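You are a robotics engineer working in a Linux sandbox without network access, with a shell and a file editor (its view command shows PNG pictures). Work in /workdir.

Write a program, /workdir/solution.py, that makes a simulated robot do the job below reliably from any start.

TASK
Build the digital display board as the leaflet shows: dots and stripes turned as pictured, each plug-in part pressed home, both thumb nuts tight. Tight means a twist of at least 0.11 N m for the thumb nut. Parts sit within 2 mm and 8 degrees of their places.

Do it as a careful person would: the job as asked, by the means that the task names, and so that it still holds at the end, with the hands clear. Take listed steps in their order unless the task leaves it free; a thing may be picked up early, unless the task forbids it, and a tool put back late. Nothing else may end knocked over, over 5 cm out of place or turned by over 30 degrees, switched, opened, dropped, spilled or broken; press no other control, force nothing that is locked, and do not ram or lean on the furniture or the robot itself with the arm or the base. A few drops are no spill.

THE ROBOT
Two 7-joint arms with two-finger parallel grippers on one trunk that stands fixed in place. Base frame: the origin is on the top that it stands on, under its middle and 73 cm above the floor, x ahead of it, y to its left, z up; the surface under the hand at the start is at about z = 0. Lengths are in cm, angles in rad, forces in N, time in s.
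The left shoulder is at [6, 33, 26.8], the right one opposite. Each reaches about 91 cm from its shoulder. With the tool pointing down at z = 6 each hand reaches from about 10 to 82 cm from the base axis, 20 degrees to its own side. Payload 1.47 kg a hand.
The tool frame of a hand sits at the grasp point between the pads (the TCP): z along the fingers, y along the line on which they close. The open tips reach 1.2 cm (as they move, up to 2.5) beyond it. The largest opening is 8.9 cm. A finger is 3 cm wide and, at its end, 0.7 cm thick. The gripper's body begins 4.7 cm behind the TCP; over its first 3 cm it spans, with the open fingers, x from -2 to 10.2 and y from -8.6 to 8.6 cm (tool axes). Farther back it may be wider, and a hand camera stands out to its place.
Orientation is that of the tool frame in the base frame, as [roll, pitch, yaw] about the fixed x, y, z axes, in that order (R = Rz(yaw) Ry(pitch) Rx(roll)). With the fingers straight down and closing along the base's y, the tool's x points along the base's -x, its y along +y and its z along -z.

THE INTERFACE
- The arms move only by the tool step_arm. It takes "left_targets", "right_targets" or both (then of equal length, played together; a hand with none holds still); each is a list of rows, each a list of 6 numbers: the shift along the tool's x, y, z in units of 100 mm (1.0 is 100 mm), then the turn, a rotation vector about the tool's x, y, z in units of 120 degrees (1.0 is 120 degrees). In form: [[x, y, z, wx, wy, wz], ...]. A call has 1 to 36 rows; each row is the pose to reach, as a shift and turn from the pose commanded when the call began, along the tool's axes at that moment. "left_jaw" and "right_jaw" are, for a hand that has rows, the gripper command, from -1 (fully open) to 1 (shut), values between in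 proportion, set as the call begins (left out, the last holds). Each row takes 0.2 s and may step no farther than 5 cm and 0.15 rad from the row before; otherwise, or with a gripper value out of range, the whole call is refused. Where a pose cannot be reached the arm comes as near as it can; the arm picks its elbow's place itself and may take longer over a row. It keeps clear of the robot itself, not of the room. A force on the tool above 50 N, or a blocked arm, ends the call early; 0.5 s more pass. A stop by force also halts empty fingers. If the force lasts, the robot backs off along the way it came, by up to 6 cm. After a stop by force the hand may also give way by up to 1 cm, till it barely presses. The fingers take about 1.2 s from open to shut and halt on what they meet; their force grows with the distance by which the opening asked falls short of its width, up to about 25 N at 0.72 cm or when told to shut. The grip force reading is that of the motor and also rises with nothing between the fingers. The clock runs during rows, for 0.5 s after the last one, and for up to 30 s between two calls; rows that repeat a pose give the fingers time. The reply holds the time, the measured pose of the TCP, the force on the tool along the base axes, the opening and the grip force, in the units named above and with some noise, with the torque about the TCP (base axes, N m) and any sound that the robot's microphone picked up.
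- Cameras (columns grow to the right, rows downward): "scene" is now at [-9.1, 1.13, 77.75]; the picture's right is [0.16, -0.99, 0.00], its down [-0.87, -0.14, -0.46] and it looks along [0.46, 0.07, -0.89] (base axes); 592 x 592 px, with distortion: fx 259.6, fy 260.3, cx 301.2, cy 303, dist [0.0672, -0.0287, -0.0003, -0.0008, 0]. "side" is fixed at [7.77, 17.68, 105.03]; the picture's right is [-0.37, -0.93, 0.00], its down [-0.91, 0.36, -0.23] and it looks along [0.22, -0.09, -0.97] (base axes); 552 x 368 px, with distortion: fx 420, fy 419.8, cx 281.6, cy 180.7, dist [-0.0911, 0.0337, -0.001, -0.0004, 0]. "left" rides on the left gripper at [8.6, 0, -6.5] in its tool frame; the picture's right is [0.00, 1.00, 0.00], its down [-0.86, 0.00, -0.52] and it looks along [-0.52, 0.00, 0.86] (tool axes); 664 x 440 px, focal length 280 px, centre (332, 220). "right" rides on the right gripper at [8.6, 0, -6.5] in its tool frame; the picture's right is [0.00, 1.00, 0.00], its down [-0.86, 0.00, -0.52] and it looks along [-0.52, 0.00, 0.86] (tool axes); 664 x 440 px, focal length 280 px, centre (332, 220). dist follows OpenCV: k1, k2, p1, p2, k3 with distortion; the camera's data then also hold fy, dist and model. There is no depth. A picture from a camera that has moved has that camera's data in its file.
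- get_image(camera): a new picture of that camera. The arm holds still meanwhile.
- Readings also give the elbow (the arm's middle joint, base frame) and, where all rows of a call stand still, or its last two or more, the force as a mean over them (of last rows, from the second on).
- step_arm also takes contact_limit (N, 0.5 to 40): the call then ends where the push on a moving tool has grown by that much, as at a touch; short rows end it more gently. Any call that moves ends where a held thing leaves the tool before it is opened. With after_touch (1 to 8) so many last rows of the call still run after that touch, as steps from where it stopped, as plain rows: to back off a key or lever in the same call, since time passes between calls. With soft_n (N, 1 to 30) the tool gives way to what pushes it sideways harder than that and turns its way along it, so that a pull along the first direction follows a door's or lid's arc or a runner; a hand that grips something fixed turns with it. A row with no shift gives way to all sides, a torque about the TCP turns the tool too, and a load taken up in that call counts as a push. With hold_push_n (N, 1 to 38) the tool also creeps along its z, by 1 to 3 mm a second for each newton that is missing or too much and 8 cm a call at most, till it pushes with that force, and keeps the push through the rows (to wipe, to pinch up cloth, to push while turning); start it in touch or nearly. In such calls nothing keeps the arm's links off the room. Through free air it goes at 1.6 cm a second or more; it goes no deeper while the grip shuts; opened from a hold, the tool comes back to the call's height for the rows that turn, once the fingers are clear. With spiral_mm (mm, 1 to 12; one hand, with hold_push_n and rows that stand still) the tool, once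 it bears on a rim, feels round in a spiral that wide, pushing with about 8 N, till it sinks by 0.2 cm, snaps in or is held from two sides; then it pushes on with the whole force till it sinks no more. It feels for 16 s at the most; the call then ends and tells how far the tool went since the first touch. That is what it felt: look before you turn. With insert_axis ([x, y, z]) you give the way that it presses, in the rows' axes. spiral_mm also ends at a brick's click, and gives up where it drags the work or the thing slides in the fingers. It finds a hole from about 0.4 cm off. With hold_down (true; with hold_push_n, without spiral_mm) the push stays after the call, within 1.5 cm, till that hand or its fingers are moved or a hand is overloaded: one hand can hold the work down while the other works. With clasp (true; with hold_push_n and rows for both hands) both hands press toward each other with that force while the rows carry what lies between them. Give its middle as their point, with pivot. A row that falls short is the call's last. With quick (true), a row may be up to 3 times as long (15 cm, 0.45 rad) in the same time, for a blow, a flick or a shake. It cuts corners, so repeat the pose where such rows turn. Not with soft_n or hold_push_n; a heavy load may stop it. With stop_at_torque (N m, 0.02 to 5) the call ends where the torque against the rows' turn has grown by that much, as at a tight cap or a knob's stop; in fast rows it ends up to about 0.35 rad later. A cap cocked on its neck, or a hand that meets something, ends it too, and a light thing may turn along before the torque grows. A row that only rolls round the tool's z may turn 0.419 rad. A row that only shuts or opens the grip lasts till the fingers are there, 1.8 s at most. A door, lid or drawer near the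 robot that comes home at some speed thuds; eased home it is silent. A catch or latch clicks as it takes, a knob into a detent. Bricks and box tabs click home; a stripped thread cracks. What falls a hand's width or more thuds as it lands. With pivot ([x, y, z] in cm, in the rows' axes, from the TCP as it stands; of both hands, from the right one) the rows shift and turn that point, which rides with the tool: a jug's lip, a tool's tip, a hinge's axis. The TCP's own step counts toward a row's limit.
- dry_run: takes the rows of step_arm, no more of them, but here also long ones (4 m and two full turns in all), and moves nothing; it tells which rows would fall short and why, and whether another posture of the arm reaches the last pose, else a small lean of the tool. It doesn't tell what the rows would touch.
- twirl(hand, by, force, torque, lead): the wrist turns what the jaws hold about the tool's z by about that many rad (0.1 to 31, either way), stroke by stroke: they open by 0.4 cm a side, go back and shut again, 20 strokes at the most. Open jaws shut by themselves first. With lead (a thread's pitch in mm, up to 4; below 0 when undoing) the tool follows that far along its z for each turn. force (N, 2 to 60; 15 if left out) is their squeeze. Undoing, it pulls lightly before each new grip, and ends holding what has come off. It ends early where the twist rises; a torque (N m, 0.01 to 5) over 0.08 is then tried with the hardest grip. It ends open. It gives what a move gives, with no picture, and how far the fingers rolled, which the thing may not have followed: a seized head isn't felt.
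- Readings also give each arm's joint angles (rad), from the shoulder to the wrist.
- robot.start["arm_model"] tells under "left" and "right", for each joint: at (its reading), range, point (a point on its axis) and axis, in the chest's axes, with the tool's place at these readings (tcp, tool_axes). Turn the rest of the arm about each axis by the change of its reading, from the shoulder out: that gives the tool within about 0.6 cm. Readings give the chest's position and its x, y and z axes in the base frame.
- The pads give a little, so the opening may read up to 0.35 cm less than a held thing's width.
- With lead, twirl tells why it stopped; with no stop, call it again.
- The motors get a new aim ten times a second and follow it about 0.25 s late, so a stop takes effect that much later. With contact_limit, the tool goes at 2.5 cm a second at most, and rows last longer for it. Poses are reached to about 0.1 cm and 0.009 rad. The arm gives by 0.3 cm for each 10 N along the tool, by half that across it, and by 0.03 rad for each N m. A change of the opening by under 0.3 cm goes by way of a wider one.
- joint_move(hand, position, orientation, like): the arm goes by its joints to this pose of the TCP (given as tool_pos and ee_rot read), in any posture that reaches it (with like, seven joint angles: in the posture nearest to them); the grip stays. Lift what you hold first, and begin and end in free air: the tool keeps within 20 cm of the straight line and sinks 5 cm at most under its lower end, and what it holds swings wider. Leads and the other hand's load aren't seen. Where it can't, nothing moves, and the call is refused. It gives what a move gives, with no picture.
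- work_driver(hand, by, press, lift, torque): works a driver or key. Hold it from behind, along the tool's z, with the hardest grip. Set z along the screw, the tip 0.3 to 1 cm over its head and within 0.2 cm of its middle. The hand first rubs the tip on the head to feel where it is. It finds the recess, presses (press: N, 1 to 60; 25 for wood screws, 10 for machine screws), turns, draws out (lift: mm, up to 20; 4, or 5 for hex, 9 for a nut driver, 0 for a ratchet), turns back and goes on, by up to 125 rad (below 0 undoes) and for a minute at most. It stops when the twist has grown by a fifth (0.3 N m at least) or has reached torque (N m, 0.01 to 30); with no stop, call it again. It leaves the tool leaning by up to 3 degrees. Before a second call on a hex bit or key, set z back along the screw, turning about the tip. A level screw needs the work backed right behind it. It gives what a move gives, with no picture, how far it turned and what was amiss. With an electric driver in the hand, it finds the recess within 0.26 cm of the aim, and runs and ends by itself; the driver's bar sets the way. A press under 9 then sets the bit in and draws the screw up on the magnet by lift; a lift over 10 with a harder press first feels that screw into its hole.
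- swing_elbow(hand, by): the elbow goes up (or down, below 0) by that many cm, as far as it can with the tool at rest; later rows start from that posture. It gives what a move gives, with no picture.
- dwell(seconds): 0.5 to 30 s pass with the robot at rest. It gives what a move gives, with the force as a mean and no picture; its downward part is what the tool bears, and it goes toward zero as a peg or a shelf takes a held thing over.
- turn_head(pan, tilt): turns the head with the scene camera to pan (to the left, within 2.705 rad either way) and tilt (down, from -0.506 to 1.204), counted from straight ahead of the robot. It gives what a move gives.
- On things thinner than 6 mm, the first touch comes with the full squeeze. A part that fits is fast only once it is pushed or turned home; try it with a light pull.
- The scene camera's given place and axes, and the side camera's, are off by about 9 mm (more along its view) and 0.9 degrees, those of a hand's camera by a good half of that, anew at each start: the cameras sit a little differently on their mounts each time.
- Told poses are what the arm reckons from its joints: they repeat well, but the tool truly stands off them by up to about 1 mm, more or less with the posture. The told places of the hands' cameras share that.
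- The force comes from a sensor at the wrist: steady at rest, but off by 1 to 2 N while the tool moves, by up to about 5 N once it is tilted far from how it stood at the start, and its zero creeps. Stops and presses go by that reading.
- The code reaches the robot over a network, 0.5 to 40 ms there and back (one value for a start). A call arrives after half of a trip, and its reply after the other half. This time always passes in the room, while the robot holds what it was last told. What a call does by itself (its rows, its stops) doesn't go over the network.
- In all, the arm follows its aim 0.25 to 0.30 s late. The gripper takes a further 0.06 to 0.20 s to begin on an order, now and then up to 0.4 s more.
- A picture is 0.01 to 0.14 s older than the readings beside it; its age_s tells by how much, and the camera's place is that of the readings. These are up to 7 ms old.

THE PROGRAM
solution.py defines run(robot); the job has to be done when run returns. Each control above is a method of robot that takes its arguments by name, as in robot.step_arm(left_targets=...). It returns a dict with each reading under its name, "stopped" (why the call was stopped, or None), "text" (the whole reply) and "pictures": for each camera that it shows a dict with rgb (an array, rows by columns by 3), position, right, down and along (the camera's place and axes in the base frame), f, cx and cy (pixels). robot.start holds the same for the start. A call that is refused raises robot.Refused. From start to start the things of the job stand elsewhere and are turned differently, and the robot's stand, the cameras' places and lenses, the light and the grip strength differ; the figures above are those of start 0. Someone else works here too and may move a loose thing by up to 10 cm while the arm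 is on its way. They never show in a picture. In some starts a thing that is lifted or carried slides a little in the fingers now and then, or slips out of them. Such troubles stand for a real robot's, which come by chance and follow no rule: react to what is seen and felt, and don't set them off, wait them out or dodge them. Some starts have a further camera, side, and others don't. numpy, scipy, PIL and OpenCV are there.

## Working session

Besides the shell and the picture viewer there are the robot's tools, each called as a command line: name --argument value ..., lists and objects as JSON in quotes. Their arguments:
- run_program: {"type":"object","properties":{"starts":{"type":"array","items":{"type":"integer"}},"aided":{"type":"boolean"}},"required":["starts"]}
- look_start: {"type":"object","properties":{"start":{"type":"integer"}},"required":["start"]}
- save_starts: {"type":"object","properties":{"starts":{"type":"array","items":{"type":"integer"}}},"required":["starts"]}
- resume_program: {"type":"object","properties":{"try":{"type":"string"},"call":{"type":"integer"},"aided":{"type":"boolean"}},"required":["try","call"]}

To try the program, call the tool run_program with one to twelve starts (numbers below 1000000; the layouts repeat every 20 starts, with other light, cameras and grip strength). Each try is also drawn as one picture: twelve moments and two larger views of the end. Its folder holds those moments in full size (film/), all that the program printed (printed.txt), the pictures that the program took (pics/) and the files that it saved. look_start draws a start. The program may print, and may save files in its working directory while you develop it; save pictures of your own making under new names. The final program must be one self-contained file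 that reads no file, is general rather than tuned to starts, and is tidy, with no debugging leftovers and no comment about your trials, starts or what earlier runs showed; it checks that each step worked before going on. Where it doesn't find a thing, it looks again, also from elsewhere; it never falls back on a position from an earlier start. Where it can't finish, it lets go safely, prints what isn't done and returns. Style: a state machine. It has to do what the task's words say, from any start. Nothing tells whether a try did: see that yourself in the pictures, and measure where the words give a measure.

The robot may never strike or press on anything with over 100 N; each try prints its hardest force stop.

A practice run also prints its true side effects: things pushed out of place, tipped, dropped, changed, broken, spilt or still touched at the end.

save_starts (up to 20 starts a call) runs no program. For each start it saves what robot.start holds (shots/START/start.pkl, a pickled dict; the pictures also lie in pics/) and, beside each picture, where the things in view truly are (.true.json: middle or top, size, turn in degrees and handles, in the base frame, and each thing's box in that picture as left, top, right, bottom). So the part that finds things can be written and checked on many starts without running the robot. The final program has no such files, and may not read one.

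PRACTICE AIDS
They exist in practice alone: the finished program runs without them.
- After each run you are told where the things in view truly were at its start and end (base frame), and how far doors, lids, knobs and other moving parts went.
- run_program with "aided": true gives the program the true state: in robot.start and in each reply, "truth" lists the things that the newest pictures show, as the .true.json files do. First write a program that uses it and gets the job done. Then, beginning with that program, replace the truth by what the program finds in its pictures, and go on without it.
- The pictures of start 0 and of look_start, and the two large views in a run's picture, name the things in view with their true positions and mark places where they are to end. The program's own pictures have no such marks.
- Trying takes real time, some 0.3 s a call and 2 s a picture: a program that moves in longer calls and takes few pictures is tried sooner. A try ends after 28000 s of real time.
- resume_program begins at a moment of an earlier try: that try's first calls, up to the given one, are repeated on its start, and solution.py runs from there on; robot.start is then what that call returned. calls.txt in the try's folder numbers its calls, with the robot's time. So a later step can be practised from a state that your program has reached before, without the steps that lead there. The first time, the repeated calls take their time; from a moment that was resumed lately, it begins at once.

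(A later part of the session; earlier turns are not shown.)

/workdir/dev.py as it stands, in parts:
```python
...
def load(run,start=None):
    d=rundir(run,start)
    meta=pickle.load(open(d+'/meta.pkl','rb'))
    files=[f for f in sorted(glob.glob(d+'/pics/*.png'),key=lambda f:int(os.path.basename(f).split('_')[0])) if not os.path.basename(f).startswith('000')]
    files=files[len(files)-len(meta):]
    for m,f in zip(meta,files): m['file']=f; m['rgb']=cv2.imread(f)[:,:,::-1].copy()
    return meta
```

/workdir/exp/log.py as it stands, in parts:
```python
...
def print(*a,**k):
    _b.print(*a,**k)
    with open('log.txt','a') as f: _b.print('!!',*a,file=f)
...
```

```bash
cd /workdir && cat src/b_kin.py; grep -n "room_shape" -A28 src/d_models.py | head -60; grep -n "SEATS" -B3 -A32 src/d_models.py | sed -n 1,110p; cat mk.sh; cat exp/log.py
```

```text
# ----------------------------------------------------------------------------
# Arm kinematics
# ----------------------------------------------------------------------------


class Chain:
    """One arm's joints, from the model that the robot tells."""

    def __init__(self, model, chest):
        self.at = np.array(model["at"])
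        self.low, self.high = np.array(model["range"]).T
        self.points = np.array(model["point"]) + chest
        self.axes = unit(model["axis"])
        self.tool = pose(np.array(model["tcp"]) + chest, Rotation.from_matrix(np.array(model["tool_axes"]).T).as_matrix())
        self.shoulder = self.points[0]
        self.sense = np.sign(self.axes[0, 2])
        self.balls = self._balls()

    def _balls(self):
        """Spheres round the links: (joint that carries it, centre at the model's readings, radius)."""
        upright = self.frames(np.zeros((1, 7)))[0]
        outline = [(1, 0, 0, 6, 6), (1, 0, 9, 4, 6), (2, 0, 18, 0, 6), (2, 5.2, 29.3, 3, 6), (3, 5.2, 29.3, 6.5, 5),
                   (3, -2.5, 31, 5, 5), (3, -2.5, 39, 2, 5), (4, -2.5, 47, 0, 5), (4, -2.5, 55, 3, 5),
                   (4, -2.5, 63.5, 4, 5), (5, -10, 63.5, 0, 5), (5, -10, 70, 0, 4.5)]
        return [(j, apply(inv(upright[j]), self.shoulder + [x, s * y, z]), r)
                for j, x, z, y, r in outline for s in ((1, -1) if y else (1,))]

    def frames(self, q):
        """For postures q (n x 7), how each link has moved from the model's readings."""
        out = np.empty((len(q), 7, 4, 4))
        T = np.eye(4)
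        for j in range(7):
            K = np.cross(np.eye(3), self.axes[j])
            a = (q[:, j] - self.at[j])[:, None, None]
            step = np.tile(np.eye(4), (len(q), 1, 1))
            step[:, :3, :3] += np.sin(a) * K + (1 - np.cos(a)) * (K @ K)
            step[:, :3, 3] = self.points[j] - step[:, :3, :3] @ self.points[j]
            out[:, j] = T = T @ step
        return out

    def tool_at(self, q):
        return self.frames(np.atleast_2d(q))[:, 6] @ self.tool

    def spheres(self, q):
        """Centres (n x k x 3) and radii (k) of the spheres round the links."""
        F = self.frames(np.atleast_2d(q))
        centres = np.stack([F[:, j, :3, :3] @ c + F[:, j, :3, 3] for j, c, _ in self.balls], 1)
        return centres, np.array([r for _, _, r in self.balls])

    def _jacobians(self, F):
        axes = np.einsum("njab,jb->nja", F[:, :, :3, :3], self.axes)
        points = np.einsum("njab,jb->nja", F[:, :, :3, :3], self.points) + F[:, :, :3, 3]
        return np.concatenate([np.cross(axes, (F[:, 6] @ self.tool)[:, None, :3, 3] - points) / 30, axes], 2)

    def agility(self, q):
        """How freely the tool can move from each posture: 0 at a singular one, about 0.4 at best."""
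        J = self._jacobians(self.frames(np.atleast_2d(q)))
        return np.sqrt(np.abs(np.linalg.eigvalsh(J.transpose(0, 2, 1) @ J)[:, 0]))

    def solve(self, targets, q, rounds=25):
        """Postures near q (n x 7) that reach the targets (n x 4 x 4), and which of them do."""
        q = np.array(q, float)
        for _ in range(rounds):
            F = self.frames(q)
            T = F[:, 6] @ self.tool
            error = np.hstack([(targets[:, :3, 3] - T[:, :3, 3]) / 30,
                               rotvec(targets[:, :3, :3] @ T[:, :3, :3].transpose(0, 2, 1))])
            size = np.linalg.norm(error, axis=1)
            if size.max() < 3e-4:
                break
            J = self._jacobians(F)
            gain = np.linalg.solve(J.transpose(0, 2, 1) @ J + 1e-3 * np.eye(6), error[..., None])
            step = (J @ gain)[..., 0]
            q += step / np.maximum(1, np.abs(step).max(1, keepdims=True) / 0.5)
            q[:, :6] = np.clip(q[:, :6], self.low[:6], self.high[:6])
        q[:, 6] = wrap(q[:, 6], 2 * np.pi)
        return q, (size < 2e-3) & (self.slack(q) >= 0)

    def slack(self, q):
        """How far the postures are from the nearest joint limit."""
        return np.minimum(q - self.low, self.high - q).min(-1)

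    def postures(self, target):
        """Postures that reach the target with the elbow swung to different sides."""
        flange = apply(target, [0, 0, -15]) - self.shoulder
        toward = np.arctan2(flange[1], flange[0])
        bend = np.interp(np.hypot(*flange[:2]), [20, 70], [-0.5, 0.8])
        seeds = [[self.sense * (toward - swing), bend, self.sense * swing, 2.6 - bend, 0, 0.6, 0]
                 for swing in (0, 0.4, -0.4, 0.8, -0.8, 1.3, -1.3)]
        seeds += [[self.sense * toward, bend, 0, 2.6 - bend, roll, 0.3, 0] for roll in (1.2, -1.2, 2.4, -2.4)]
        seeds = np.array(seeds)
        spin = (self.tool_at(seeds)[:, :3, :3].transpose(0, 2, 1) @ target[:3, :3])
        seeds[:, 6] = self.sense * np.arctan2(spin[:, 1, 0] - spin[:, 0, 1], spin[:, 0, 0] + spin[:, 1, 1])
        q, good = self.solve(np.tile(target, (len(seeds), 1, 1)), seeds)
        return q[good]
229:def room_shape(board, leaflets):
230-    """What the arms keep clear of, from the board's place and the poses that the leaflet may have."""
231-    walls = [block(400, 100, 280, "paper", y=board[1] + 61.5 + 50, z=-80), block(100, 400, 280, "paper", x=board[0] + 39 + 50, z=-80)]
232-    columns = [disc(14.8, 15.5, "paper", x=x, y=y, z=4.5, n=16) for x, y, _ in POSTS[1:]]  # the robot keeps this far from itself
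233-    return Shape(walls + columns + STAND.solids + [solid.moved(T) for T in leaflets for solid in LEAFLET.solids])
234-
235-
236-# Spheres round the hand in the tool frame (x, y, z, radius); the last HAND_TIPS are the fingers.
237-HAND_BALLS = np.array([[0, 0, -13, 5], [0, 2.5, -8.5, 4], [0, -2.5, -8.5, 4], [0, 6, -5, 2.6], [0, -6, -5, 2.6],
238-                       [8.9, 0, -6.8, 2.3], [6, 0, -10, 2.3], [0, 2.5, -2, 2.2], [0, -2.5, -2, 2.2], [0, 0, 0.8, 1.7]])
239-HAND_TIPS = 3
240-
241-
242-def fingertip(opening):
243-    """How far the fingers reach beyond the TCP."""
244-    return np.sqrt(5.5 ** 2 - (opening / 2 - 0.9) ** 2) - 3.03
245-
246-
247-def finger_ends(opening, inset=(0, 0, 0)):
248-    """The outer corners of the fingertips in the tool frame, or points that much inside them."""
249-    return np.array([(i, j, 1) for i in (-1, 1) for j in (-1, 1)]) * (np.array([1.6, opening / 2 + 0.7, fingertip(opening)]) - inset)
250-
251-
252-def finger_solids(opening):
253-    """The plate, the rib and the links of both fingers, in the tool frame."""
254-    y, z = 0.51 * opening - 0.014, fingertip(opening)
255-
256-    def rib(half, outline):
257-        return prism(outline, -half, half, "black").moved(pose(R=np.array([Y, Z, X]).T))
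153-    return Seat(label, KINDS[name], pose([x, y, z]) if R is None else lying(name, x, y, z, R), **how)
154-
155-
156:SEATS = [
157-    *[seat(f"digit {i + 1}", "digit", x, 3.3) for i, x in enumerate((-5.1, -2.2, 2.2, 5.1))],
158-    seat("colon", "colon", 0, 3.3),
159-    seat("long chip", "long chip", -5.2, -1.2), seat("short chip", "short chip", -0.4, -1.2),
160-    seat("brown capacitor", "brown capacitor", 6.8, -1.2), seat("blue capacitor", "blue capacitor", 3.4, -1.2),
161-    seat("buzzer", "buzzer", -3.4, -4.3), seat("relay", "relay", -6.8, -4.3),
162-    seat("fuse", "fuse", 0.1, -4.3, 2.4, rot(Y, 90) @ rot(Z, 90), entry=0.5),
163-    seat("cell", "cell", 3.5, -4.3, 2.6, rot(X, 90), entry=0.9, push=4, snaps=False, drop=0.5),
164-    *[seat(f"{paint} cap", f"{paint} cap", x, -4.3, 2.05, entry=0.45, push=17) for paint, x in (("red", 6.1), ("yellow", 8.3))],
165-    *[seat(f"{side} spacer", "spacer", x, 3.3, PCB_TOP, entry=2.95, push=4, snaps=False, drop=1.0) for side, x in STUDS.items()],
166-    seat("pane", "pane", 0, 3.3, 3.3, entry=1.25, push=4, snaps=False),
167-    *[seat(f"{side} nut", "nut", x, 3.3, 3.9, entry=0.65, push=4, snaps=False) for side, x in STUDS.items()],
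168-]
169-
170-# Where the rack keeps parts, in its own frame.
171-HOMES = {"pane": pose([0, 4.2, 2]), "fuse": lying("fuse", 0.45, -4.8, 2, rot(Y, 90) @ rot(Z, 90)), "cell": lying("cell", 5.4, -4.8, 2, rot(X, 90))}
172-
173-
174-def socket(x, y, length, width, slot, apart, foot=PCB_TOP, paint="black"):
175-    slots = [mark(oblong(x, y + dy, slot, 0.16), foot + 0.6, "pit") for dy in {-apart / 2, apart / 2}]
176-    return [block(length, width, 0.6, paint, x=x, y=y, z=foot), *slots]
177-
178-
179-def board_shape():
180-    solids = [block(23.35, 13.1, 0.5, "navy", y=0.15)]
181-    for i in (-1, 1):
182-        for j in (-1, 1):
183-            solids += [block(0.5, 1.7, 1.22, "navy", x=9.8 * i, y=0.15 + 5.7 * j, z=0.5),
184-                       block(1.2, 0.5, 1.22, "navy", x=8.95 * i, y=0.15 + 6.3 * j, z=0.5)]
185-        solids += [dot(10.8 * i, 0.15, 0.8, 0.5, "metal"), disc(0.36, 2.95, "metal", x=7.9 * i, y=3.3, z=PCB_TOP, n=8),
186-                   block(0.5, 0.9, 0.9, "metal", x=0.1 + i, y=-4.3, z=PCB_TOP, thin=True),
187-                   block(0.1, 0.6, 1.0, "metal", x=0.1 + 1.73 * i, y=-4.3, z=PCB_TOP, thin=True),
188-                   block(1.2, 1.2, 0.43, "black", x=7.2 + 1.1 * i, y=-4.3, z=PCB_TOP),
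#!/bin/bash
cat src/[a-z]_*.py exp/log.py "$@" > solution.py

import pickle as _pickle, time as _time, io as _io, os as _os, traceback as _tb, builtins as _b
_LOG=[None]
def note(*a):
    with open('log.txt','a') as f: _b.print('  .',*a,file=f)
def print(*a,**k):
    _b.print(*a,**k)
    with open('log.txt','a') as f: _b.print('!!',*a,file=f)
_SHORT={'digit module':'digit','colon module':'colon','orange relay':'relay','buzzer module':'buzzer','white fuse':'fuse','coin cell':'cell','white spacer':'spacer','red window pane':'pane'}
class Logged:
    """dev only: logs every call, keeps the data of every picture"""
    def __init__(s,robot):
        s._r=robot; s.start=dict(robot.start)
        if 'arm_model' not in s.start:
            s.start['arm_model']=_pickle.load(open('/workdir/shots/0/start.pkl','rb'))['arm_model']
        s.start['pictures']=dict(s.start.get('pictures') or {})
        for k in ('left','right'):
            if k not in s.start['pictures']: s.start['pictures'][k]=robot.get_image(camera=k)['pictures'][k]
        _pickle.dump({k:v for k,v in s.start.items()},open('start.pkl','wb'))
        s.Refused=robot.Refused; s.meta=[]; s.last=robot.start; s.tag=''; s.n=0; s.job=None; s.err=''
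    def say(s,*a):
        with open('log.txt','a') as f: _b.print(*a,file=f)
    def __getattr__(s,name):
        def f(**kw):
            try: r=getattr(s._r,name)(**kw)
            except s.Refused as e:
                s.say('   REFUSED',name,e,*([s.last[kw['hand']+'_joint angles'],np.round(kw['like'],2).tolist(),np.round(kw['position'],1).tolist()] if 'like' in kw else [])); raise
            s.n+=1
            if name=='get_image':
                c=kw['camera']; p=dict(r['pictures'][c]); p.pop('rgb'); L=s.last; a=s.job and s.job.rig.arms.get(c)
                s.meta.append(dict(p,cam=c,tag=s.tag,call=s.n,T={k:pose(L[k+'_tool_pos'],Rotation.from_euler('xyz',L[k+'_ee_rot']).as_matrix()) for k in ('left','right')},w={k:L[k+'_opening'] for k in ('left','right')},q={k:L[k+'_joint angles'] for k in ('left','right')},truth=r.get('truth'),
                    held=a and a.held and (a.held[0].name,a.held[1]),other_held=a and a.other.held and (a.other.held[0].name,a.other.held[1]),state=s.state))
                _pickle.dump(s.meta,open('meta.pkl','wb')); s.say(f'   #{s.n} pic {len(s.meta)-1} {c}',s.err)
            elif 't' in r:
                sw=''
                if name=='step_arm' and s.job:
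                    h='left' if 'left_targets' in kw else 'right'; a=s.job.rig.arms[h]; q0=np.array(s.last[h+'_joint angles']); q1=np.array(r[h+'_joint angles'])
                    Ts=[a.aim@pose(10*np.array(x[:3]),Rotation.from_rotvec(np.radians(120)*np.array(x[3:])).as_matrix()) for x in kw[h+'_targets']]
                    end=pose(r[h+'_tool_pos'],Rotation.from_euler('xyz',r[h+'_ee_rot']).as_matrix())
                    n=int(np.argmin([np.linalg.norm(difference(T,end)*[1,1,1,20,20,20]) for T in Ts]))
                    path=a.track(q0,Ts[:n+1]+[end])[0][0]; d=np.abs(path[-1]-q1)[:5].max()
                    s.__dict__.setdefault('sw',[]).append((s.n,h,q0,path,q1,'contact_limit' in kw,r['stopped']))
                    if d>0.08: sw=f'SWING {d:.2f} {path[-1].round(2).tolist()} -> {q1.tolist()}'
                    if s.n%20==0 or sw: _pickle.dump(s.sw,open('swings.pkl','wb'))
                s.last=r; h=kw.get('hand') or ('left' if 'left_targets' in kw else 'right' if 'right_targets' in kw else s.__dict__.get('h','right')); s.h=h
                extra=[l for l in r['text'].split('\n') if not l.startswith(('t:','left_','right_','chest','head','left joints','right joints','hardest'))]
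                o=' '.join(f"{k.split('_')[-1][:3]}={round(v,2) if isinstance(v,float) else v}" for k,v in kw.items() if not k.endswith('targets') and k not in ('hand','position','orientation','like'))
                if 'like' in kw: o+=f"dq={np.abs(np.array(kw['like'])-r[h+'_joint angles']).max():.2f}"
                st=(r['stopped'] or '').replace('; the commanded pose is now the measured one','').replace(f' ({h} hand)','').replace('stopped in ','').split('; the comm')[0].replace('the force on the tool changed by as much as was asked','touch')
                s.say(f"   #{s.n} {r['t']:.0f} {name[:2]} {h[0]}{len(kw.get(h+'_targets',[]))} {o} p={r[h+'_tool_pos']} F={r[h+'_ft_force']} w={r[h+'_opening']}".replace(', ',','),st,' | '.join(x for x in extra if x!=r['stopped'] and not x.startswith('stopped')),sw)
            return r
        return f
def _named():
    d={'BOARD':BOARD,'FOAM':FOAM,'RACK':RACK,'LEAFLET':LEAFLET,'BARE':BARE}
    d.update({'K'+k:v for k,v in KINDS.items()}); d.update({'S'+x.label:x for x in SEATS}); return d
def _save(job,state,f):
    """the job's state as plain data"""
    t=job.table; names={id(v):k for k,v in _named().items()}
    P=lambda p:(p.kind.name,p.pose,p.leaning,p.score,p.match,p.share,p.inspected)
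    m=job.move
    _pickle.dump(dict(state=state.name,fix={names[id(k)]:v for k,v in t.fixtures.items()},loose=[P(p) for p in t.loose],seated={k.label:v for k,v in t.seated.items()},
        cam={a.name:(a.camera.error,a.camera.casts,a.camera.told_mount,a.aim,a.held and (a.held[0].name,a.held[1]),a.held_width,a.parked,a.out) for a in job.arms},busy=job.rig.busy.name,seat=job.seat and job.seat.label,
        part=job.part and P(job.part),part_i=t.loose.index(job.part) if job.part in t.loose else None,move=m and dict(vars(m),arm=m.arm.name),hints=job.hints,setbacks=job.setbacks,moves=job.moves,snapped=job.snapped,pressed=job.pressed,
        tight=[x.label for x in job.tight],reading={k:v for k,v in job.rig.reading.items() if k not in ('pictures','truth')}),open(f,'wb'))
def _restore(job,f):
    d=_pickle.load(open(f,'rb')); N=_named(); t=job.table=Table(d['fix']['BOARD']); t.fixtures={N[k]:v for k,v in d['fix'].items()}
    P=lambda p:Part(KINDS[p[0]],*p[1:])
    t.loose=[P(p) for p in d['loose']]; t.seated={N['S'+k]:v for k,v in d['seated'].items()}
    for a in job.arms:
        a.camera.error,a.camera.casts,a.camera.told_mount,a.aim,h,a.held_width,a.parked,a.out=(*d['cam'][a.name],a.name==d['busy'])[:8]; a.held=h and (KINDS[h[0]],h[1]); job.board_views[a]=[]
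    job.rig.busy=job.rig.arms[d['busy']]; job.seat=d['seat'] and N['S'+d['seat']]
    job.part=t.loose[d['part_i']] if d['part_i'] is not None else d['part'] and P(d['part'])
    job.move=d['move'] and Move(**dict(d['move'],arm=job.rig.arms[d['move']['arm']]))
    job.hints,job.setbacks,job.moves,job.snapped=d['hints'],d['setbacks'],d['moves'],d['snapped']; job.pressed=d.get('pressed',False); job.tight={N['S'+k] for k in d['tight']}
    job.update_room(); return State[d['state']],d
def _leans(T): R=T[:3,:3]; return f'{heading(R[:,0]):.0f}/{np.degrees(np.arctan2(R[2,0],-R[2,2])):.0f}/{np.degrees(np.arcsin(R[2,1])):.0f}'
_look=Arm.look
def _noted_look(a):
    d=difference(a.pose,a.aim); a.rig.robot.err=f'e={d[:3].round(2)} {(1000*d[3:]).round().astype(int)}'; return _look(a)
Arm.look=_noted_look
RESUME=None
def run(robot):
    cv2.setNumThreads(1); _os.makedirs('st',exist_ok=True)
    rb=Logged(robot); job=rb.job=Job(rb); state=State.FIND_BOARD; k=0; cpu={}
    stop=None
    if RESUME:
        def off(x): r=_pickle.load(open(x[0],'rb'))['reading']; return sum(np.abs(np.array(r[k+'_tool_pos'])-robot.start[k+'_tool_pos']).sum() for k in ('left','right'))+abs(r['t']-robot.start['t'])/100
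        f,stop=min(RESUME,key=off); state,_=_restore(job,f)
    while state is not State.DONE:
        rb.state=k; rb.tag=f"{state.name} {job.seat.label if job.seat else ''}"; m=job.move
        if job.table and len(job.board_views)==2: _save(job,state,f'st/{k}.pkl')
        rb.say(f'[{k}] call {rb.n} {rb.tag}',f'{m.arm.name} cost {m.cost:.1f} w {m.width:.1f} gap {m.gap} {_leans(m.start@m.hold)} > {_leans(m.goal@m.hold)} seats={m.seats} at {m.start[:3,3].round(1)}' if state is State.PICK else '')
        t=_time.process_time(); name=state.name
        try: state=job.step(state)
        except Exception:
            print('CRASH in',rb.tag,_tb.format_exc()[-700:]); break
        cpu[name]=cpu.get(name,0)+_time.process_time()-t; k+=1
        if stop and state is State.CHOOSE and any(x.label==stop for x in job.table.seated): break
    rb.say('cpu',{k:round(v) for k,v in cpu.items()})
    _b.print('t',rb.last['t'],'pics',len(rb.meta),'cpu',round(sum(cpu.values())),'MB',__import__('resource').getrusage(0).ru_maxrss//1024)
```

```bash
cd /workdir && cat src/j_grasp.py
```

```text
# ----------------------------------------------------------------------------
# Choosing how to hold a part
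# ----------------------------------------------------------------------------

WIDE_GAP, TIGHT_GAP = 0.45, 0.22
REGRASP, FAIR_COST, MOST_COST = 3.0, 7.5, 12.0
BARE = Relief([])


def finger_points(width, gap):
    """Points over the room that the fingers take up while they shut on a width from a gap on each side."""
    back = np.array([0.2, 0.55, 0.9, 1.3, 1.8, 2.4, 3.0])
    plate = [(x, 0) for x in np.linspace(-1.4, 1.4, 11)] + [(x, z) for x in (-1.58, 1.58) for z in back]
    rib = [(x, z) for x in (-0.8, 0, 0.8) for z in (1.1, 1.9, 2.8)]
    link = [(x, z) for x in (-2, 0, 2) for z in (4.0, 5.2)]
    layers = [(plate, y) for y in np.linspace(0.04, gap + 0.62, 4)] + [(rib, gap + 1), (rib, gap + 1.32), (link, 0.3), (link, gap + 1.6)]
    return np.float32([(x, side * (width / 2 + y), fingertip(width) - z) for outline, y in layers for x, z in outline for side in (-1, 1)])


def way_out(T):
    """The step, upward and away from a column, by which open fingers at T slide off what is between them."""
    up, away = (way - (way @ T[:3, 1]) * T[:3, 1] for way in (Z, outward(T)))
    return unit(up) + away


def awkwardness(R):
    """What it costs to work with the tool's axes so (... x 3 x 3); infinite if the hand would lie on the table."""
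    lean, tilt = np.degrees(np.arctan2(R[..., 2, 0], -R[..., 2, 2])), np.degrees(np.arcsin(np.abs(R[..., 2, 1]).clip(0, 1)))
    cost = np.where(lean > 0, lean / 62, lean / 36) ** 2 + (tilt / 22) ** 2
    return np.where((lean > -39) & (lean < 72) & (tilt < 46), cost, np.inf)


def trespass(room, R, places, opening):
    """What it costs, at each of the places, that the hand nears the room, or its fingers the capsule that the robot guards round a column."""
    gaps = room.distance(places[:, None] + HAND_BALLS[:, :3] @ R.T) - HAND_BALLS[:, 3]
    x, y, z = (places[:, None, None] + (finger_ends(opening, (0.9, 0.37, 0.9)) @ R.T)[:, None] - POSTS[1:]).T
    spare = np.linalg.norm([np.maximum(np.abs(x) - 1.9, 0), y, np.maximum(5.8 - z, 0)], axis=0).min((0, 1)) - 7.95
    return np.where((gaps.min(1) > HAND_MARGIN) & (spare > -0.05), 8 * np.maximum(0, 0.3 - spare), np.inf)


def crowding(R, places, width, gap, relief, room=None):
    """What it costs that the hand comes near things, with the tool's axes R and the TCP at each of the places."""
    places = np.float32(places)
    cost = np.full(len(places), np.inf)
    balls = HAND_BALLS[:-HAND_TIPS]
    middle = pose(places.mean(0), R)
    room_gap = hand_gap(room, middle) if room else np.inf
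    if room_gap < -1.5:
        return cost
    fingers = finger_points(width, gap) @ np.float32(R.T)
    lowest = fingers[np.argsort(fingers[:, 2])[:100:6]]
    if np.linalg.norm(way_out(middle)[:2]) > 0.1:
        fingers = np.vstack([fingers] + [fingers[::3] + np.float32(lift * way_out(middle)) for lift in (0.6, 1.5)])
    toll = trespass(room, R, places, width + 2 * gap) if room_gap < 5 else np.zeros(len(places))
    left = np.flatnonzero((places[:, 2] + lowest[0, 2] > 0) & np.isfinite(toll))
    for points in (lowest, fingers):
        points = places[left, None] + points
        cells = relief.cells(points)
        tops = relief.over(cells, 0.1)
        clear = (points[..., 2] - tops).min(1)
        free_of = (points[..., 2] - tops - 0.07 * (tops > 0)).min(1) > 0
        left, points, cells, clear = (values[free_of] for values in (left, points, cells, clear))
    near = sum(weight * ((points[..., 2] - relief.over(cells, margin)).min(1) < 0) for margin, weight in ((0.2, 1.0), (0.3, 0.6), (0.5, 0.3)))
    body = relief.under_balls(places[left, None] + balls[:, :3] @ R.T, balls[:, 3]).min(1)
    cost[left] = np.where(body > 0.25, near + 4 * np.maximum(0, 0.2 - clear) + 0.8 * np.maximum(0, 1.3 - body), np.inf)
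    return cost + toll


class Grip:
    """One way of turning the hand to a part, with all the places for the pads on it that hold it."""

    def __init__(self, kind, closing, approach, width, face, area):
        self.width = width
        self.axes = np.array([np.cross(closing, approach), closing, approach]).T
        aside, deep = np.stack(np.meshgrid(np.arange(-2.2, 2.21, 0.2), np.arange(-1.5, 2.3, 0.1))).reshape(2, -1, 1)
        inside, behind = 1.48 - np.abs(face @ self.axes[:, 0] - aside), deep - 0.12 - face @ approach
        covered = (inside > 0) & (behind > 0) & (inside + behind > 0.15)
        held = area * covered.mean(1)
        keep = (held > min(0.1, 0.4 * area)) & (behind.min(1) < 0.7)
        covered, aside, deep, held = covered[keep] / covered[keep].sum(1, keepdims=True), aside[keep], deep[keep], held[keep]
        self.places = kind.middle + aside * self.axes[:, 0] + (deep - fingertip(width)) * approach
        self.patches = covered @ face
        self.spans = np.sqrt(np.maximum(covered @ np.sum(face ** 2, 1) - np.sum(self.patches ** 2, 1), 0)) + 0.12
        self.costs = 4 * np.exp(-held / min(0.45, 0.6 * area)) + 0.5 * np.exp(-held / 1.5) + 0.25 * np.abs(aside[:, 0])

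    def tool(self, i):
        return pose(self.places[i], self.axes)

    def leverage(self, T):
        """What it costs that a push from above, with the part at T, turns it in the fingers."""
        return (np.linalg.norm(self.patches @ T[:2, :3].T, axis=1) / self.spans) ** 2


def grips_for(kind, roll):
    """All the ways to turn the hand to a part; those across a round one start from `roll` degrees."""
    def spots(half):
        n = max(3, min(round(half / 0.04), 24))
        return (np.arange(n) + 0.5) * 2 * half / n - half

    grips = []
    for turn in range(0, 360 // kind.spins, 15 if kind.round else 90):
        R = rot(Z, turn + roll)
        width, breadth = np.abs(R[:2, :2].T) @ kind.size[:2] if not kind.round else (kind.size[0], 0.35)
        face = np.array([a * R[:, 1] + z * Z for a in ([0] if kind.round else spots(breadth / 2)) for z in spots(kind.half[2])])
        if width < FULL_OPENING - 2:
            grips += [(R[:, 0], rot(R[:, 0], lean) @ -Z, width, face, breadth * kind.size[2]) for lean in np.arange(0, 360, 7.5)]
    if kind.name == "cell":
        face = np.array([(x, y, 0) for x in spots(1) for y in spots(1) if x * x + y * y < 1])
        grips.append((Z, -Y, kind.size[2], face, np.pi))
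    grips += [(-closing, *rest) for closing, *rest in grips if kind.spins == 2]
    if kind.name == "pane":
        return [grip for grip in grips if grip[1][2] < -0.999]
    return grips


def released(poses, cost=0.0):
    """Where a part may be let go so as to end at the poses, and what each of these costs."""
    drops = (0.03, 0.3, 0.6)
    return np.array([shifted(T, drop * Z) for drop in drops for T in poses]), cost + np.repeat([0, 0.9, 1.45], len(poses))


@dataclass
class Move:
    """An arm takes a part from one pose to another with the tool at `hold` in the part's frame."""

    cost: float
    arm: Arm
    hold: np.ndarray
    width: float
    gap: float
    start: np.ndarray
    goal: np.ndarray
    seats: bool = False
    twists: bool = False


class Planner:
    """Finds the next move for a loose part."""

    def __init__(self, rig, table, part, relief=None):
        self.rig, self.table, self.kind = rig, table, part.kind
        self.relief = relief or table.relief(without=[part])
        self.pose, self.roll = part.pose, 0.0
        if self.kind.round and abs(part.pose[2, 2]) < 0.97:
            self.roll = wrap(heading(part.pose[2, :2]) - 90, 15)
            if not self.kind.pins:
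                self.pose, self.roll = part.pose @ self.kind.turned(rot(Z, self.roll)), 0.0
        self.starts = np.array([self.pose @ T for T in self.kind.same])
        self.ways = grips_for(self.kind, self.roll)
        self.axes = np.array([[np.cross(closing, approach), closing, approach] for closing, approach, *_ in self.ways]).transpose(0, 2, 1)
        self._grips, self._reaches = {}, {}

    def grip(self, i):
        if i not in self._grips:
            self._grips[i] = Grip(self.kind, *self.ways[i])
        return self._grips[i]

    def reach_cost(self, arm, T):
        key = arm, *np.round(T[:3, 3]), *np.round(T[:3, :3], 1).ravel()
        if key not in self._reaches:
            self._reaches[key] = arm.reach_cost(T)
        return self._reaches[key]

    def _end(self, grip, poses, costs, relief, gaps, among):
        """For one end of a move: (pose, gap) of each way to stand there, and the costs of these for each place of the pads."""
        ends = [(k, gap) for k in np.flatnonzero(costs < costs.min() + 1.5) for gap in gaps]
        rows = np.full((len(ends), len(among)), np.inf)
        for row, (k, gap) in zip(rows, ends):
            row[among] = costs[k] + (gap < gaps[0]) + crowding(poses[k][:3, :3] @ grip.axes, apply(poses[k], grip.places[among]), grip.width,
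                                                               gap, relief, None if relief is BARE else self.rig.room)
        return [(poses[k], gap) for k, gap in ends], rows

    def best_move(self, starts, goals, extras=0.0, arms=(None,), limit=MOST_COST, reliefs=(None, None), pushed=False):
        """The cheapest move from one of the starts to one of the goals, or None. Without arms, reach is left out."""
        picks, puts = (awkwardness(np.array(poses)[None, :, :3, :3] @ self.axes[:, None]) for poses in (starts, goals))
        puts = puts + extras
        bounds = picks.min(1) + puts.min(1)
        best = None
        for i in np.argsort(bounds):
            if bounds[i] + 0.8 > limit:
                break
            grip = self.grip(i)
            among = grip.costs + bounds[i] < limit
            if not among.any():
                continue
            first, first_costs = self._end(grip, starts, picks[i], reliefs[0] or self.relief, (WIDE_GAP, TIGHT_GAP), among)
            first_costs += grip.costs
            among = first_costs.min(0) + puts[i].min() < limit
            if not among.any():
                continue
            last, last_costs = self._end(grip, goals, puts[i], reliefs[1] or self.relief, (TIGHT_GAP,), among)
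            last_costs += [grip.leverage(T) * (1 if pushed else 0.1) for T, _ in last]
            for arm in arms:
                move = self._reached(arm, grip, (first, last), (first_costs.copy(), last_costs.copy()), reliefs, limit)
                if move:
                    best, limit = move, move.cost - (0.5 if arm else 0.2)
        return best

    def _reached(self, arm, grip, ends, costs, reliefs, limit):
        """The cheapest move with this grip that the arm can make. Reach is worked out only where it may matter."""
        checked = set(), set()
        while True:
            total = costs[0].min(0) + costs[1].min(0) + (0.4 if arm and arm is not self.rig.busy else 0)
            j = total.argmin()
            if total[j] >= limit:
                return None
            rows = [cost[:, j].argmin() for cost in costs]
            pending = [side for side in (0, 1) if arm and reliefs[side] is not BARE and rows[side] not in checked[side]]
            if not pending:
                (start, gap), (goal, _) = ends[0][rows[0]], ends[1][rows[1]]
                return Move(total[j], arm, grip.tool(j), grip.width, gap, start, goal)
            side = pending[0]
            T = ends[side][rows[side]][0]
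            alike = [k for k, (other, _) in enumerate(ends[side]) if np.array_equal(other, T)]
            checked[side].update(alike)
            costs[side][alike] += 0.35 * max(0, self.reach_cost(arm, T @ grip.tool(j)) - 0.8)

    def seat_goals(self, seat):
        """The poses at which the part may be let go at its seat, and what each costs."""
        T = self.table.board @ seat.place
        lifts = [0] + [seat.drop] * bool(seat.drop)
        return [shifted(T, lift * Z) @ same for lift in lifts for same in self.kind.same], np.repeat(2.0 * (np.array(lifts) > 0), len(self.kind.same))

    def to_seat(self, seat, arms, limit=MOST_COST):
        move = self.best_move(self.starts, *self.seat_goals(seat), arms, limit, pushed=True)
        return move and replace(move, seats=True)

    def rests(self):
        """The firm ways to lie at the origin of a table: for each the poses that are alike, and what its wobble costs."""
        rolls = self.kind.round and self.kind.pins
        for rest, firmness in zip(self.kind.rests, self.kind.firmness):
            if firmness > 0.2:
                turns = range(0, 360 // self.kind.spins, 15) if rolls and abs(rest[2, 2]) < 0.1 else [0]
                for turn in turns:
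                    yield [rest @ self.kind.turned(rot(Z, turn - self.roll)) @ T for T in self.kind.same], 0.3 / firmness

    def prospects(self, seat, arms):
        """For each firm rest on a bare table: the cost of all the moves from there to the seat, and the first of them."""
        rests = list(self.rests())
        moves = [self.best_move(poses, *self.seat_goals(seat), arms, reliefs=(BARE, None), pushed=True) for poses, _ in rests]
        costs = [move.cost + wobble if move else np.inf for move, (_, wobble) in zip(moves, rests)]
        for _ in range(2 * (len(rests) < 20 and any(moves))):
            goals, extras = (np.concatenate(values) for values in zip(*[released(poses, cost) for (poses, _), cost in zip(rests, costs)]))
            for i, (poses, wobble) in enumerate(rests):
                move = self.best_move(poses, goals, extras, limit=min(costs[i] - REGRASP - wobble - 0.1, 3 * MOST_COST), reliefs=(BARE, BARE))
                if move:
                    moves[i], costs[i] = move, move.cost + REGRASP + wobble
        return [(poses, cost, move) for (poses, _), cost, move in zip(rests, costs, moves) if move]

    def free_spots(self, count=6):
        """Bare places on the table with room for a hand, the roomiest and nearest first."""
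        board = self.table.board[:3, 3]
        spots = PLAN[::3, ::3].reshape(-1, 3)
        spots = spots[(spots[:, 0] > 13) & (spots[:, 0] < board[0] + 12) & (np.abs(spots[:, 1] - board[1]) < 42)]
        room = sum(self.relief.at(spots, margin) == 0 for margin in (3, 4, 5, 7)) * (self.relief.at(spots, 3) == 0)
        worth = room + np.minimum(self.rig.room.distance(spots + 2 * Z), 16) / 3
        worth -= (np.linalg.norm(spots - self.pose[:3, 3], axis=1) + np.abs(spots[:, 1] - board[1])) / 20
        worth[room == 0] = -np.inf
        chosen = []
        while len(chosen) < count and np.isfinite(worth.max()):
            chosen.append(spots[worth.argmax()])
            worth[np.linalg.norm(spots - chosen[-1], axis=1) < 9] = -np.inf
        return chosen

    def strain(self, T, width, arms, gap=WIDE_GAP):
        """What it costs the best of the arms to have its tool at T."""
        cost = awkwardness(T[:3, :3])
        cost += crowding(T[:3, :3], [T[:3, 3]], width, gap, self.relief, self.rig.room)[0] if np.isfinite(cost) else 0
        return cost + 0.35 * min(arm.reach_cost(T) for arm in arms) if np.isfinite(cost) else np.inf

    def _placed(self, move, following):
        """A move with its goal put on the best bare spot, or None. It costs more if the following move can't start there."""
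        flipped = replace(move, hold=move.hold @ pose(R=rot(Z, 180)))
        moves = [move] + [flipped] * bool(self.strain(move.start @ flipped.hold, move.width, [move.arm], move.gap) < 3)
        fallback, next_arms = None, [following.arm] if following and following.arm else self.rig.arms.values()
        for spot in self.free_spots():
            options = []
            for T in (pose(spot, rot(Z, turn)) for turn in range(0, 360, 30)):
                costs = [self.strain(T @ move.goal @ move.hold, move.width, [move.arm], TIGHT_GAP) for move in moves]
                if np.isfinite(min(costs)):
                    then = self.strain(T @ following.start @ following.hold, following.width, next_arms) if following else 0
                    options.append((then, min(costs), replace(moves[np.argmin(costs)], goal=T @ move.goal)))
            if options:
                then, _, best = min(options, key=lambda option: min(option[0], 99) + option[1])
                if np.isfinite(then):
                    return best
                if not fallback and np.linalg.norm((best.goal - best.start)[:2, 3]) > 9:
                    fallback = replace(best, cost=best.cost + REGRASP)
        return fallback

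    def to_table(self, prospects, arms, limit=np.inf):
        """The best move to a bare spot, with the cost of the moves that follow it."""
        best = None
        for poses, later, following in sorted(prospects, key=lambda prospect: prospect[1]):
            move = self.best_move(self.starts, *released(poses), arms, min(MOST_COST, limit - REGRASP - later), (None, BARE))
            move = move and self._placed(replace(move, cost=move.cost + REGRASP + later), following)
            if move and move.cost < limit:
                best, limit = move, move.cost - 0.5
        return best

    def next_move(self, seat, arms, fair=FAIR_COST):
        """The move to the seat, or else one that turns or shifts the part first; None if there is neither."""
        direct = self.to_seat(seat, arms)
        if direct and direct.cost < fair:
            return direct
        return self.to_table(self.prospects(seat, arms), arms, direct.cost + 2 if direct else np.inf) or direct

    def aside(self, arms):
        """A move that takes the part out of the way."""
        return self.to_table([(poses, wobble, None) for poses, wobble in self.rests()], arms)

    def drag(self, arms):
        """A move in which shut fingertips bear on the part and draw it toward the open, or None."""
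        skin, corners = (apply(self.pose, points) for points in (self.kind.shape.skin(0.3)[0], self.kind.body.corners))
        crest = corners[corners[:, 2] > corners[:, 2].max() - 0.05].mean(0)
        options = []
        for way in (rot(Z, turn) @ X for turn in range(0, 360, 15)):
            rolls = self.kind.round and abs(self.pose[2, 2]) < 0.3 and abs(self.pose[:3, 2] @ way) < 0.95
            shift = (1 if rolls else 3) * way
            if all((self.relief.at(skin + t * shift, -0.1) < skin[:, 2] + 0.15).all() for t in (0.3, 0.6, 1)):
                hemmed = sum(np.mean(self.relief.at(skin + shift, margin) > corners[:, 2].min() + 0.2) for margin in (0.5, 1, 2, 3))
                hemmed -= min(self.rig.room.distance(crest + shift), 16) / 4
                for side, ahead in product(range(0, 360, 15), (0, 0.3)):
                    T = pose(crest + ahead * way + fingertip(0) * Z, downward(side))
                    cost = crowding(T[:3, :3], T[:3, 3] + [0 * shift, shift], 0, 0, self.relief, self.rig.room).sum()
                    options.append((cost + 4 * hemmed + 2 * ahead, T, shift))
        for cost, T, shift in sorted(options, key=lambda option: option[0])[:40]:
            arm = min(arms, key=lambda arm: arm.reach_cost(T, shifted(T, shift)))
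            if np.isfinite(cost + arm.reach_cost(T, shifted(T, shift))):
                return Move(cost, arm, inv(self.pose) @ T, 0, 0, self.pose, shifted(self.pose, shift))
        return None

    def carry_on(self, move, seat):
        """The move with a new goal that suits the way the part now sits in the hand, or None.

        The goal is the seat; without one, a bare spot or the place that the part came from.
        """
        if seat:
            choices = [self.seat_goals(seat)]
        else:
            rests = [(T, wobble) for poses, wobble in self.rests() for T in poses] + [(T, 9) for T in self.kind.rests]
            rest = min(rests, key=lambda rest: rest[1] + awkwardness((rest[0] @ move.hold)[:3, :3]))[0]
            choices = [([pose(spot, rot(Z, turn)) @ rest for turn in range(0, 360, 45)], np.zeros(8)) for spot in self.free_spots()]
            choices.insert(0 if self.kind.name in HOMES else len(choices), ([move.start], [0]))
        for goals, extras in choices:
            costs = [extra + self.strain(shifted(T @ move.hold, 0.15 * Z), move.width, [move.arm], TIGHT_GAP) for T, extra in zip(goals, extras)]
            if np.isfinite(min(costs)):
                return replace(move, goal=goals[np.argmin(costs)], seats=bool(seat))
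        return None
```

```bash
cd /workdir && sed -n 60,152p src/d_models.py; ./py - <<'E'
import pickle
m=pickle.load(open('shots/0/start.pkl','rb'))['arm_model']
print(m['left']['range'])
E
cat py; cat exp/near.py | head -40
```

```text
def disc(diameter, height, paint, top=None, bottom=None, x=0, y=0, z=0, n=24):
    return prism(circle(x, y, diameter / 2, n), z, z + height, paint, top, bottom)


def dot(x, y, diameter, z, paint):
    return mark(circle(x, y, diameter / 2, 12), z, paint)


def combs(length, apart):
    return [block(length, 0.08, PIN, "pins", y=y, thin=True) for y in (-apart / 2, apart / 2)]


def legs(span, count=2):
    return [block(0.1, 0.1, PIN, "wire", x=x) for x in np.linspace(-span / 2, span / 2, count)]


def digit():
    top = PIN + 0.85
    bars = [oblong(0.11 * y - 0.065, y, 1.0, 0.26) for y in (-1.19, 0, 1.19)]
    bars += [[(x + 0.11 * b + a, b) for a, b in oblong(0, y, 0.26, 0.95)] for x in (-0.63, 0.52) for y in (-0.6, 0.6)]
    marks = [mark(bar, top, "white") for bar in bars] + [dot(0.9, -1.24, 0.36, top, "red")]
    return Kind("digit", (2.5, 3.4, 0.85), [block(2.5, 3.4, 0.85, "grey", "face", z=PIN), *marks], combs(1.2, 2.54), dotted=True)


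def colon():
    marks = [dot(0, y, 0.38, PIN + 0.85, "white") for y in (-0.6, 0.6)]
    return Kind("colon", (1.0, 3.4, 0.85), [block(1.0, 3.4, 0.85, "grey", "black", z=PIN), *marks], combs(0.45, 2.54), spins=2)


def chip(name, length, width, spot, text, rows):
    marks = [mark(oblong(0.2, 0, text, 0.33), PIN + 0.45, "text"), dot(*spot, 0.3, PIN + 0.45, "white")]
    return Kind(name, (length, width, 0.45), [block(length, width, 0.45, "black", z=PIN), *marks], combs(length - 0.35, rows), dotted=True)


def capacitor(name, diameter, height, paint, apart):
    sleeve = ["stripe" if abs(i - 9) <= 1 else paint for i in range(20)]
    marks = [dot(0, 0, 0.8 * diameter, PIN + height, "lid"), mark(oblong(-0.45 * diameter, 0, 0.1 * diameter, 0.42 * diameter), PIN + height, "stripe")]
    return Kind(name, (diameter, diameter, height), [disc(diameter, height, sleeve, z=PIN, n=20), *marks], legs(apart), round=True, striped=True)


def ring(name, diameter, height, paint, top, hole, flips):
    mouth = dot(0, 0, hole, height, "hole")
    solids = [disc(diameter, height, paint, top, top), mouth, mouth.moved(pose(height * Z, rot(X, 180)))]
    return Kind(name, (diameter, diameter, height), solids, round=True, spins=24, flips=flips)


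def cap(paint):
    solids = [disc(1.28, 0.92, paint), dot(0, 0, 0.45, 0, "hole").moved(pose(R=rot(X, 180)))]
    return Kind(f"{paint} cap", (1.28, 1.28, 0.92), solids, round=True, spins=24)


def pane():
    outline = [(i * x, j * y) for i, j in ((1, 1), (-1, 1), (-1, -1), (1, -1)) for x, y in ((8.8, 1.85), (8.55, 2.1))[::i * j]]
    holes = [dot(x, 0, 0.48, 0.25, "hole") for x in (-7.9, 7.9)]
    return Kind("pane", (17.6, 4.2, 0.25), [prism(outline, 0, 0.25, "glass"), *holes], spins=2)


KINDS = {kind.name: kind for kind in [
    digit(), colon(), pane(), cap("red"), cap("yellow"),
    chip("long chip", 3.55, 1.5, (-1.37, -0.51), 1.5, 1.2),
    chip("short chip", 2.0, 1.0, (-0.58, -0.29), 1.0, 0.76),
    capacitor("blue capacitor", 1.3, 2.15, "blue", 0.5),
    capacitor("brown capacitor", 1.0, 1.55, "brown", 0.35),
    Kind("relay", (1.9, 1.5, 1.45), [block(1.9, 1.5, 1.45, "orange", z=PIN)], combs(1.25, 1.0), spins=2),
    Kind("buzzer", (1.6, 1.6, 0.95), [disc(1.6, 0.95, "black", z=PIN), dot(0, 0, 0.26, PIN + 0.95, "pit")], legs(0.7, 3),
         round=True, spins=2),
    Kind("fuse", (0.62, 0.62, 3.2), [disc(0.62, 0.6, "metal", n=12), disc(0.58, 2.0, "white", z=0.6, n=12),
                                     disc(0.62, 0.6, "metal", z=2.6, n=12)], round=True, spins=24, flips=True),
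    Kind("cell", (2.0, 2.0, 0.32), [disc(2.0, 0.32, "metal", "mirror", "mirror")], round=True, spins=24, flips=True),
    ring("spacer", 1.1, 1.7, "nylon", "white", 0.5, flips=True),
    ring("nut", 1.8, 0.72, "knurl", "brass", 0.44, flips=False),  # its faces look alike, but only one takes the thread
]}


@dataclass(eq=False)
class Seat:
    """Where a part belongs in the board's frame: x runs to the right and y to the back."""

    label: str
    kind: Kind
    place: np.ndarray
    entry: float = PIN  # how far above its place the part first meets the board
    push: float = 14.0  # the force that sends it home, N
    snaps: bool = True
    drop: float = 0.0  # how far above its place it may be let go


def lying(name, x, y, z, R):
    """The pose of a part on its side, from its middle."""
    return pose([x, y, z], R) @ pose(-KINDS[name].middle)


def seat(label, name, x, y, z=SOCKET_TOP - PIN, R=None, **how):
[[-3.05433, 3.05433], [-2.02458, 2.05949], [-3.05433, 3.05433], [-0.05236, 3.15905], [-3.05433, 3.05433], [-1.65806, 3.10669], [-3.05433, 3.05433]]
#!/bin/bash
cd /workdir; PYTHONPATH=/workdir:/workdir/exp:$PYTHONPATH exec python3 "$@"
def run(robot):
    cv2.setNumThreads(1); _os.makedirs('st',exist_ok=True)
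    rb=Logged(robot); job=rb.job=Job(rb); state=State.FIND_BOARD; k=0; n=0
    def near(): return [p for p in job.table.loose if p.belief>1 and p.kind.name not in HOMES and (np.linalg.norm((p.middle-POSTS)[:,:2],axis=1)-[11,13,13]).min()<0]
    while state is not State.DONE:
        if state in (State.SEAT,State.SHOW): state=State.RECOVER
        if state is State.CHOOSE and not job.hints:
            P=near(); n+=1
            if not P or n>8: break
            job.part=P[0]; job.move=None; job.seat=next(s for s in SEATS if s.kind is P[0].kind); job.moves=0; state=State.INSPECT; print('next',P[0].kind.name,P[0].middle.round(1))
        rb.state=k; rb.tag=f"{state.name} {job.seat.label if job.seat else ''}"; m=job.move
        if job.table and len(job.board_views)==2: _save(job,state,f'st/{k}.pkl')
        rb.say(f'[{k}] call {rb.n} {rb.tag}',f'{m.arm.name} cost {m.cost:.1f} w {m.width:.1f} gap {m.gap} {_leans(m.start@m.hold)} > {_leans(m.goal@m.hold)} seats={m.seats} at {m.start[:3,3].round(1)}' if state is State.PICK else '')
        state=job.step(state); k+=1
```

```bash
cd /workdir && cat > /tmp/short.py <<'E'
import glob,re,collections
vals=collections.defaultdict(list)
for f in sorted(glob.glob('runs/04[012]_start*/log.txt')+glob.glob('runs/03[5678]_start*/log.txt')):
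    lab=None;last=None
    for l in open(f):
        m=re.match(r'\[\d+\] call \d+ (\w+) ?(.*)',l)
        if m:
            if last: vals[lab].append(last)
            last=None; st=m[1]; lab=m[2].strip()
            continue
        m=re.match(r'  \. (push on|push|spiral) (-?[\d.]+) .*(True|False)',l)
        if m: last=(float(m[2]),m[3]=='True')
for k,v in vals.items():
    s=sorted(x for x,sn in v if sn); n=sorted(x for x,sn in v if not sn)
    print(k,'snapped',len(s),s[:2],s[len(s)//2] if s else None,s[-4:],'| not',len(n),n[:3],n[-3:])
E
python3 /tmp/short.py; ls runs | sed 's/_.*//' | uniq -c | tail -12
```

```text
right nut snapped 0 [] None [] | not 24 [-0.19, -0.03, -0.01] [0.07, 0.08, 0.08]
digit 1 snapped 24 [-0.04, -0.03] 0.02 [0.06, 0.06, 0.06, 0.09] | not 0 [] []
digit 2 snapped 24 [-0.05, -0.04] 0.01 [0.06, 0.07, 0.07, 0.36] | not 0 [] []
digit 3 snapped 24 [-0.05, -0.04] 0.02 [0.05, 0.05, 0.11, 0.13] | not 0 [] []
digit 4 snapped 24 [-0.06, -0.03] 0.02 [0.06, 0.08, 0.11, 0.15] | not 0 [] []
colon snapped 24 [-0.04, -0.04] 0.0 [0.07, 0.07, 0.08, 0.09] | not 0 [] []
long chip snapped 24 [-0.08, -0.06] 0.01 [0.05, 0.05, 0.06, 0.2] | not 0 [] []
short chip snapped 24 [-0.1, -0.08] -0.03 [0.01, 0.01, 0.01, 0.03] | not 0 [] []
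brown capacitor snapped 24 [-0.19, -0.13] -0.09 [-0.05, -0.04, -0.03, 0.09] | not 0 [] []
blue capacitor snapped 24 [-0.22, -0.18] -0.05 [0.01, 0.01, 0.05, 0.06] | not 0 [] []
buzzer snapped 24 [-0.12, -0.09] -0.05 [0.01, 0.01, 0.08, 0.26] | not 1 [1.32] [1.32]
relay snapped 25 [-0.08, -0.06] 0.0 [0.03, 0.05, 0.08, 0.17] | not 0 [] []
fuse snapped 24 [-0.07, -0.06] 0.03 [0.1, 0.11, 0.12, 0.14] | not 0 [] []
cell snapped 0 [] None [] | not 23 [-0.23, -0.19, -0.18] [0.06, 0.09, 0.2]
red cap snapped 22 [-0.22, -0.11] -0.03 [-0.01, -0.0, 0.01, 0.04] | not 0 [] []
yellow cap snapped 22 [-0.34, -0.21] -0.02 [0.01, 0.03, 0.04, 0.17] | not 0 [] []
left spacer snapped 0 [] None [] | not 22 [-0.09, -0.07, -0.06] [-0.01, -0.0, 0.06]
right spacer snapped 0 [] None [] | not 22 [-0.09, -0.08, -0.08] [-0.02, -0.01, 0.01]
pane snapped 0 [] None [] | not 22 [-0.12, -0.12, -0.11] [-0.02, -0.01, -0.01]
left nut snapped 0 [] None [] | not 22 [-0.0, 0.01, 0.01] [0.08, 0.08, 0.08]
      1 034
      1 035
      1 036
      3 037
     12 038
      2 039
      1 040
      6 041
     12 042
      1 043
      6 044
      1 045
```

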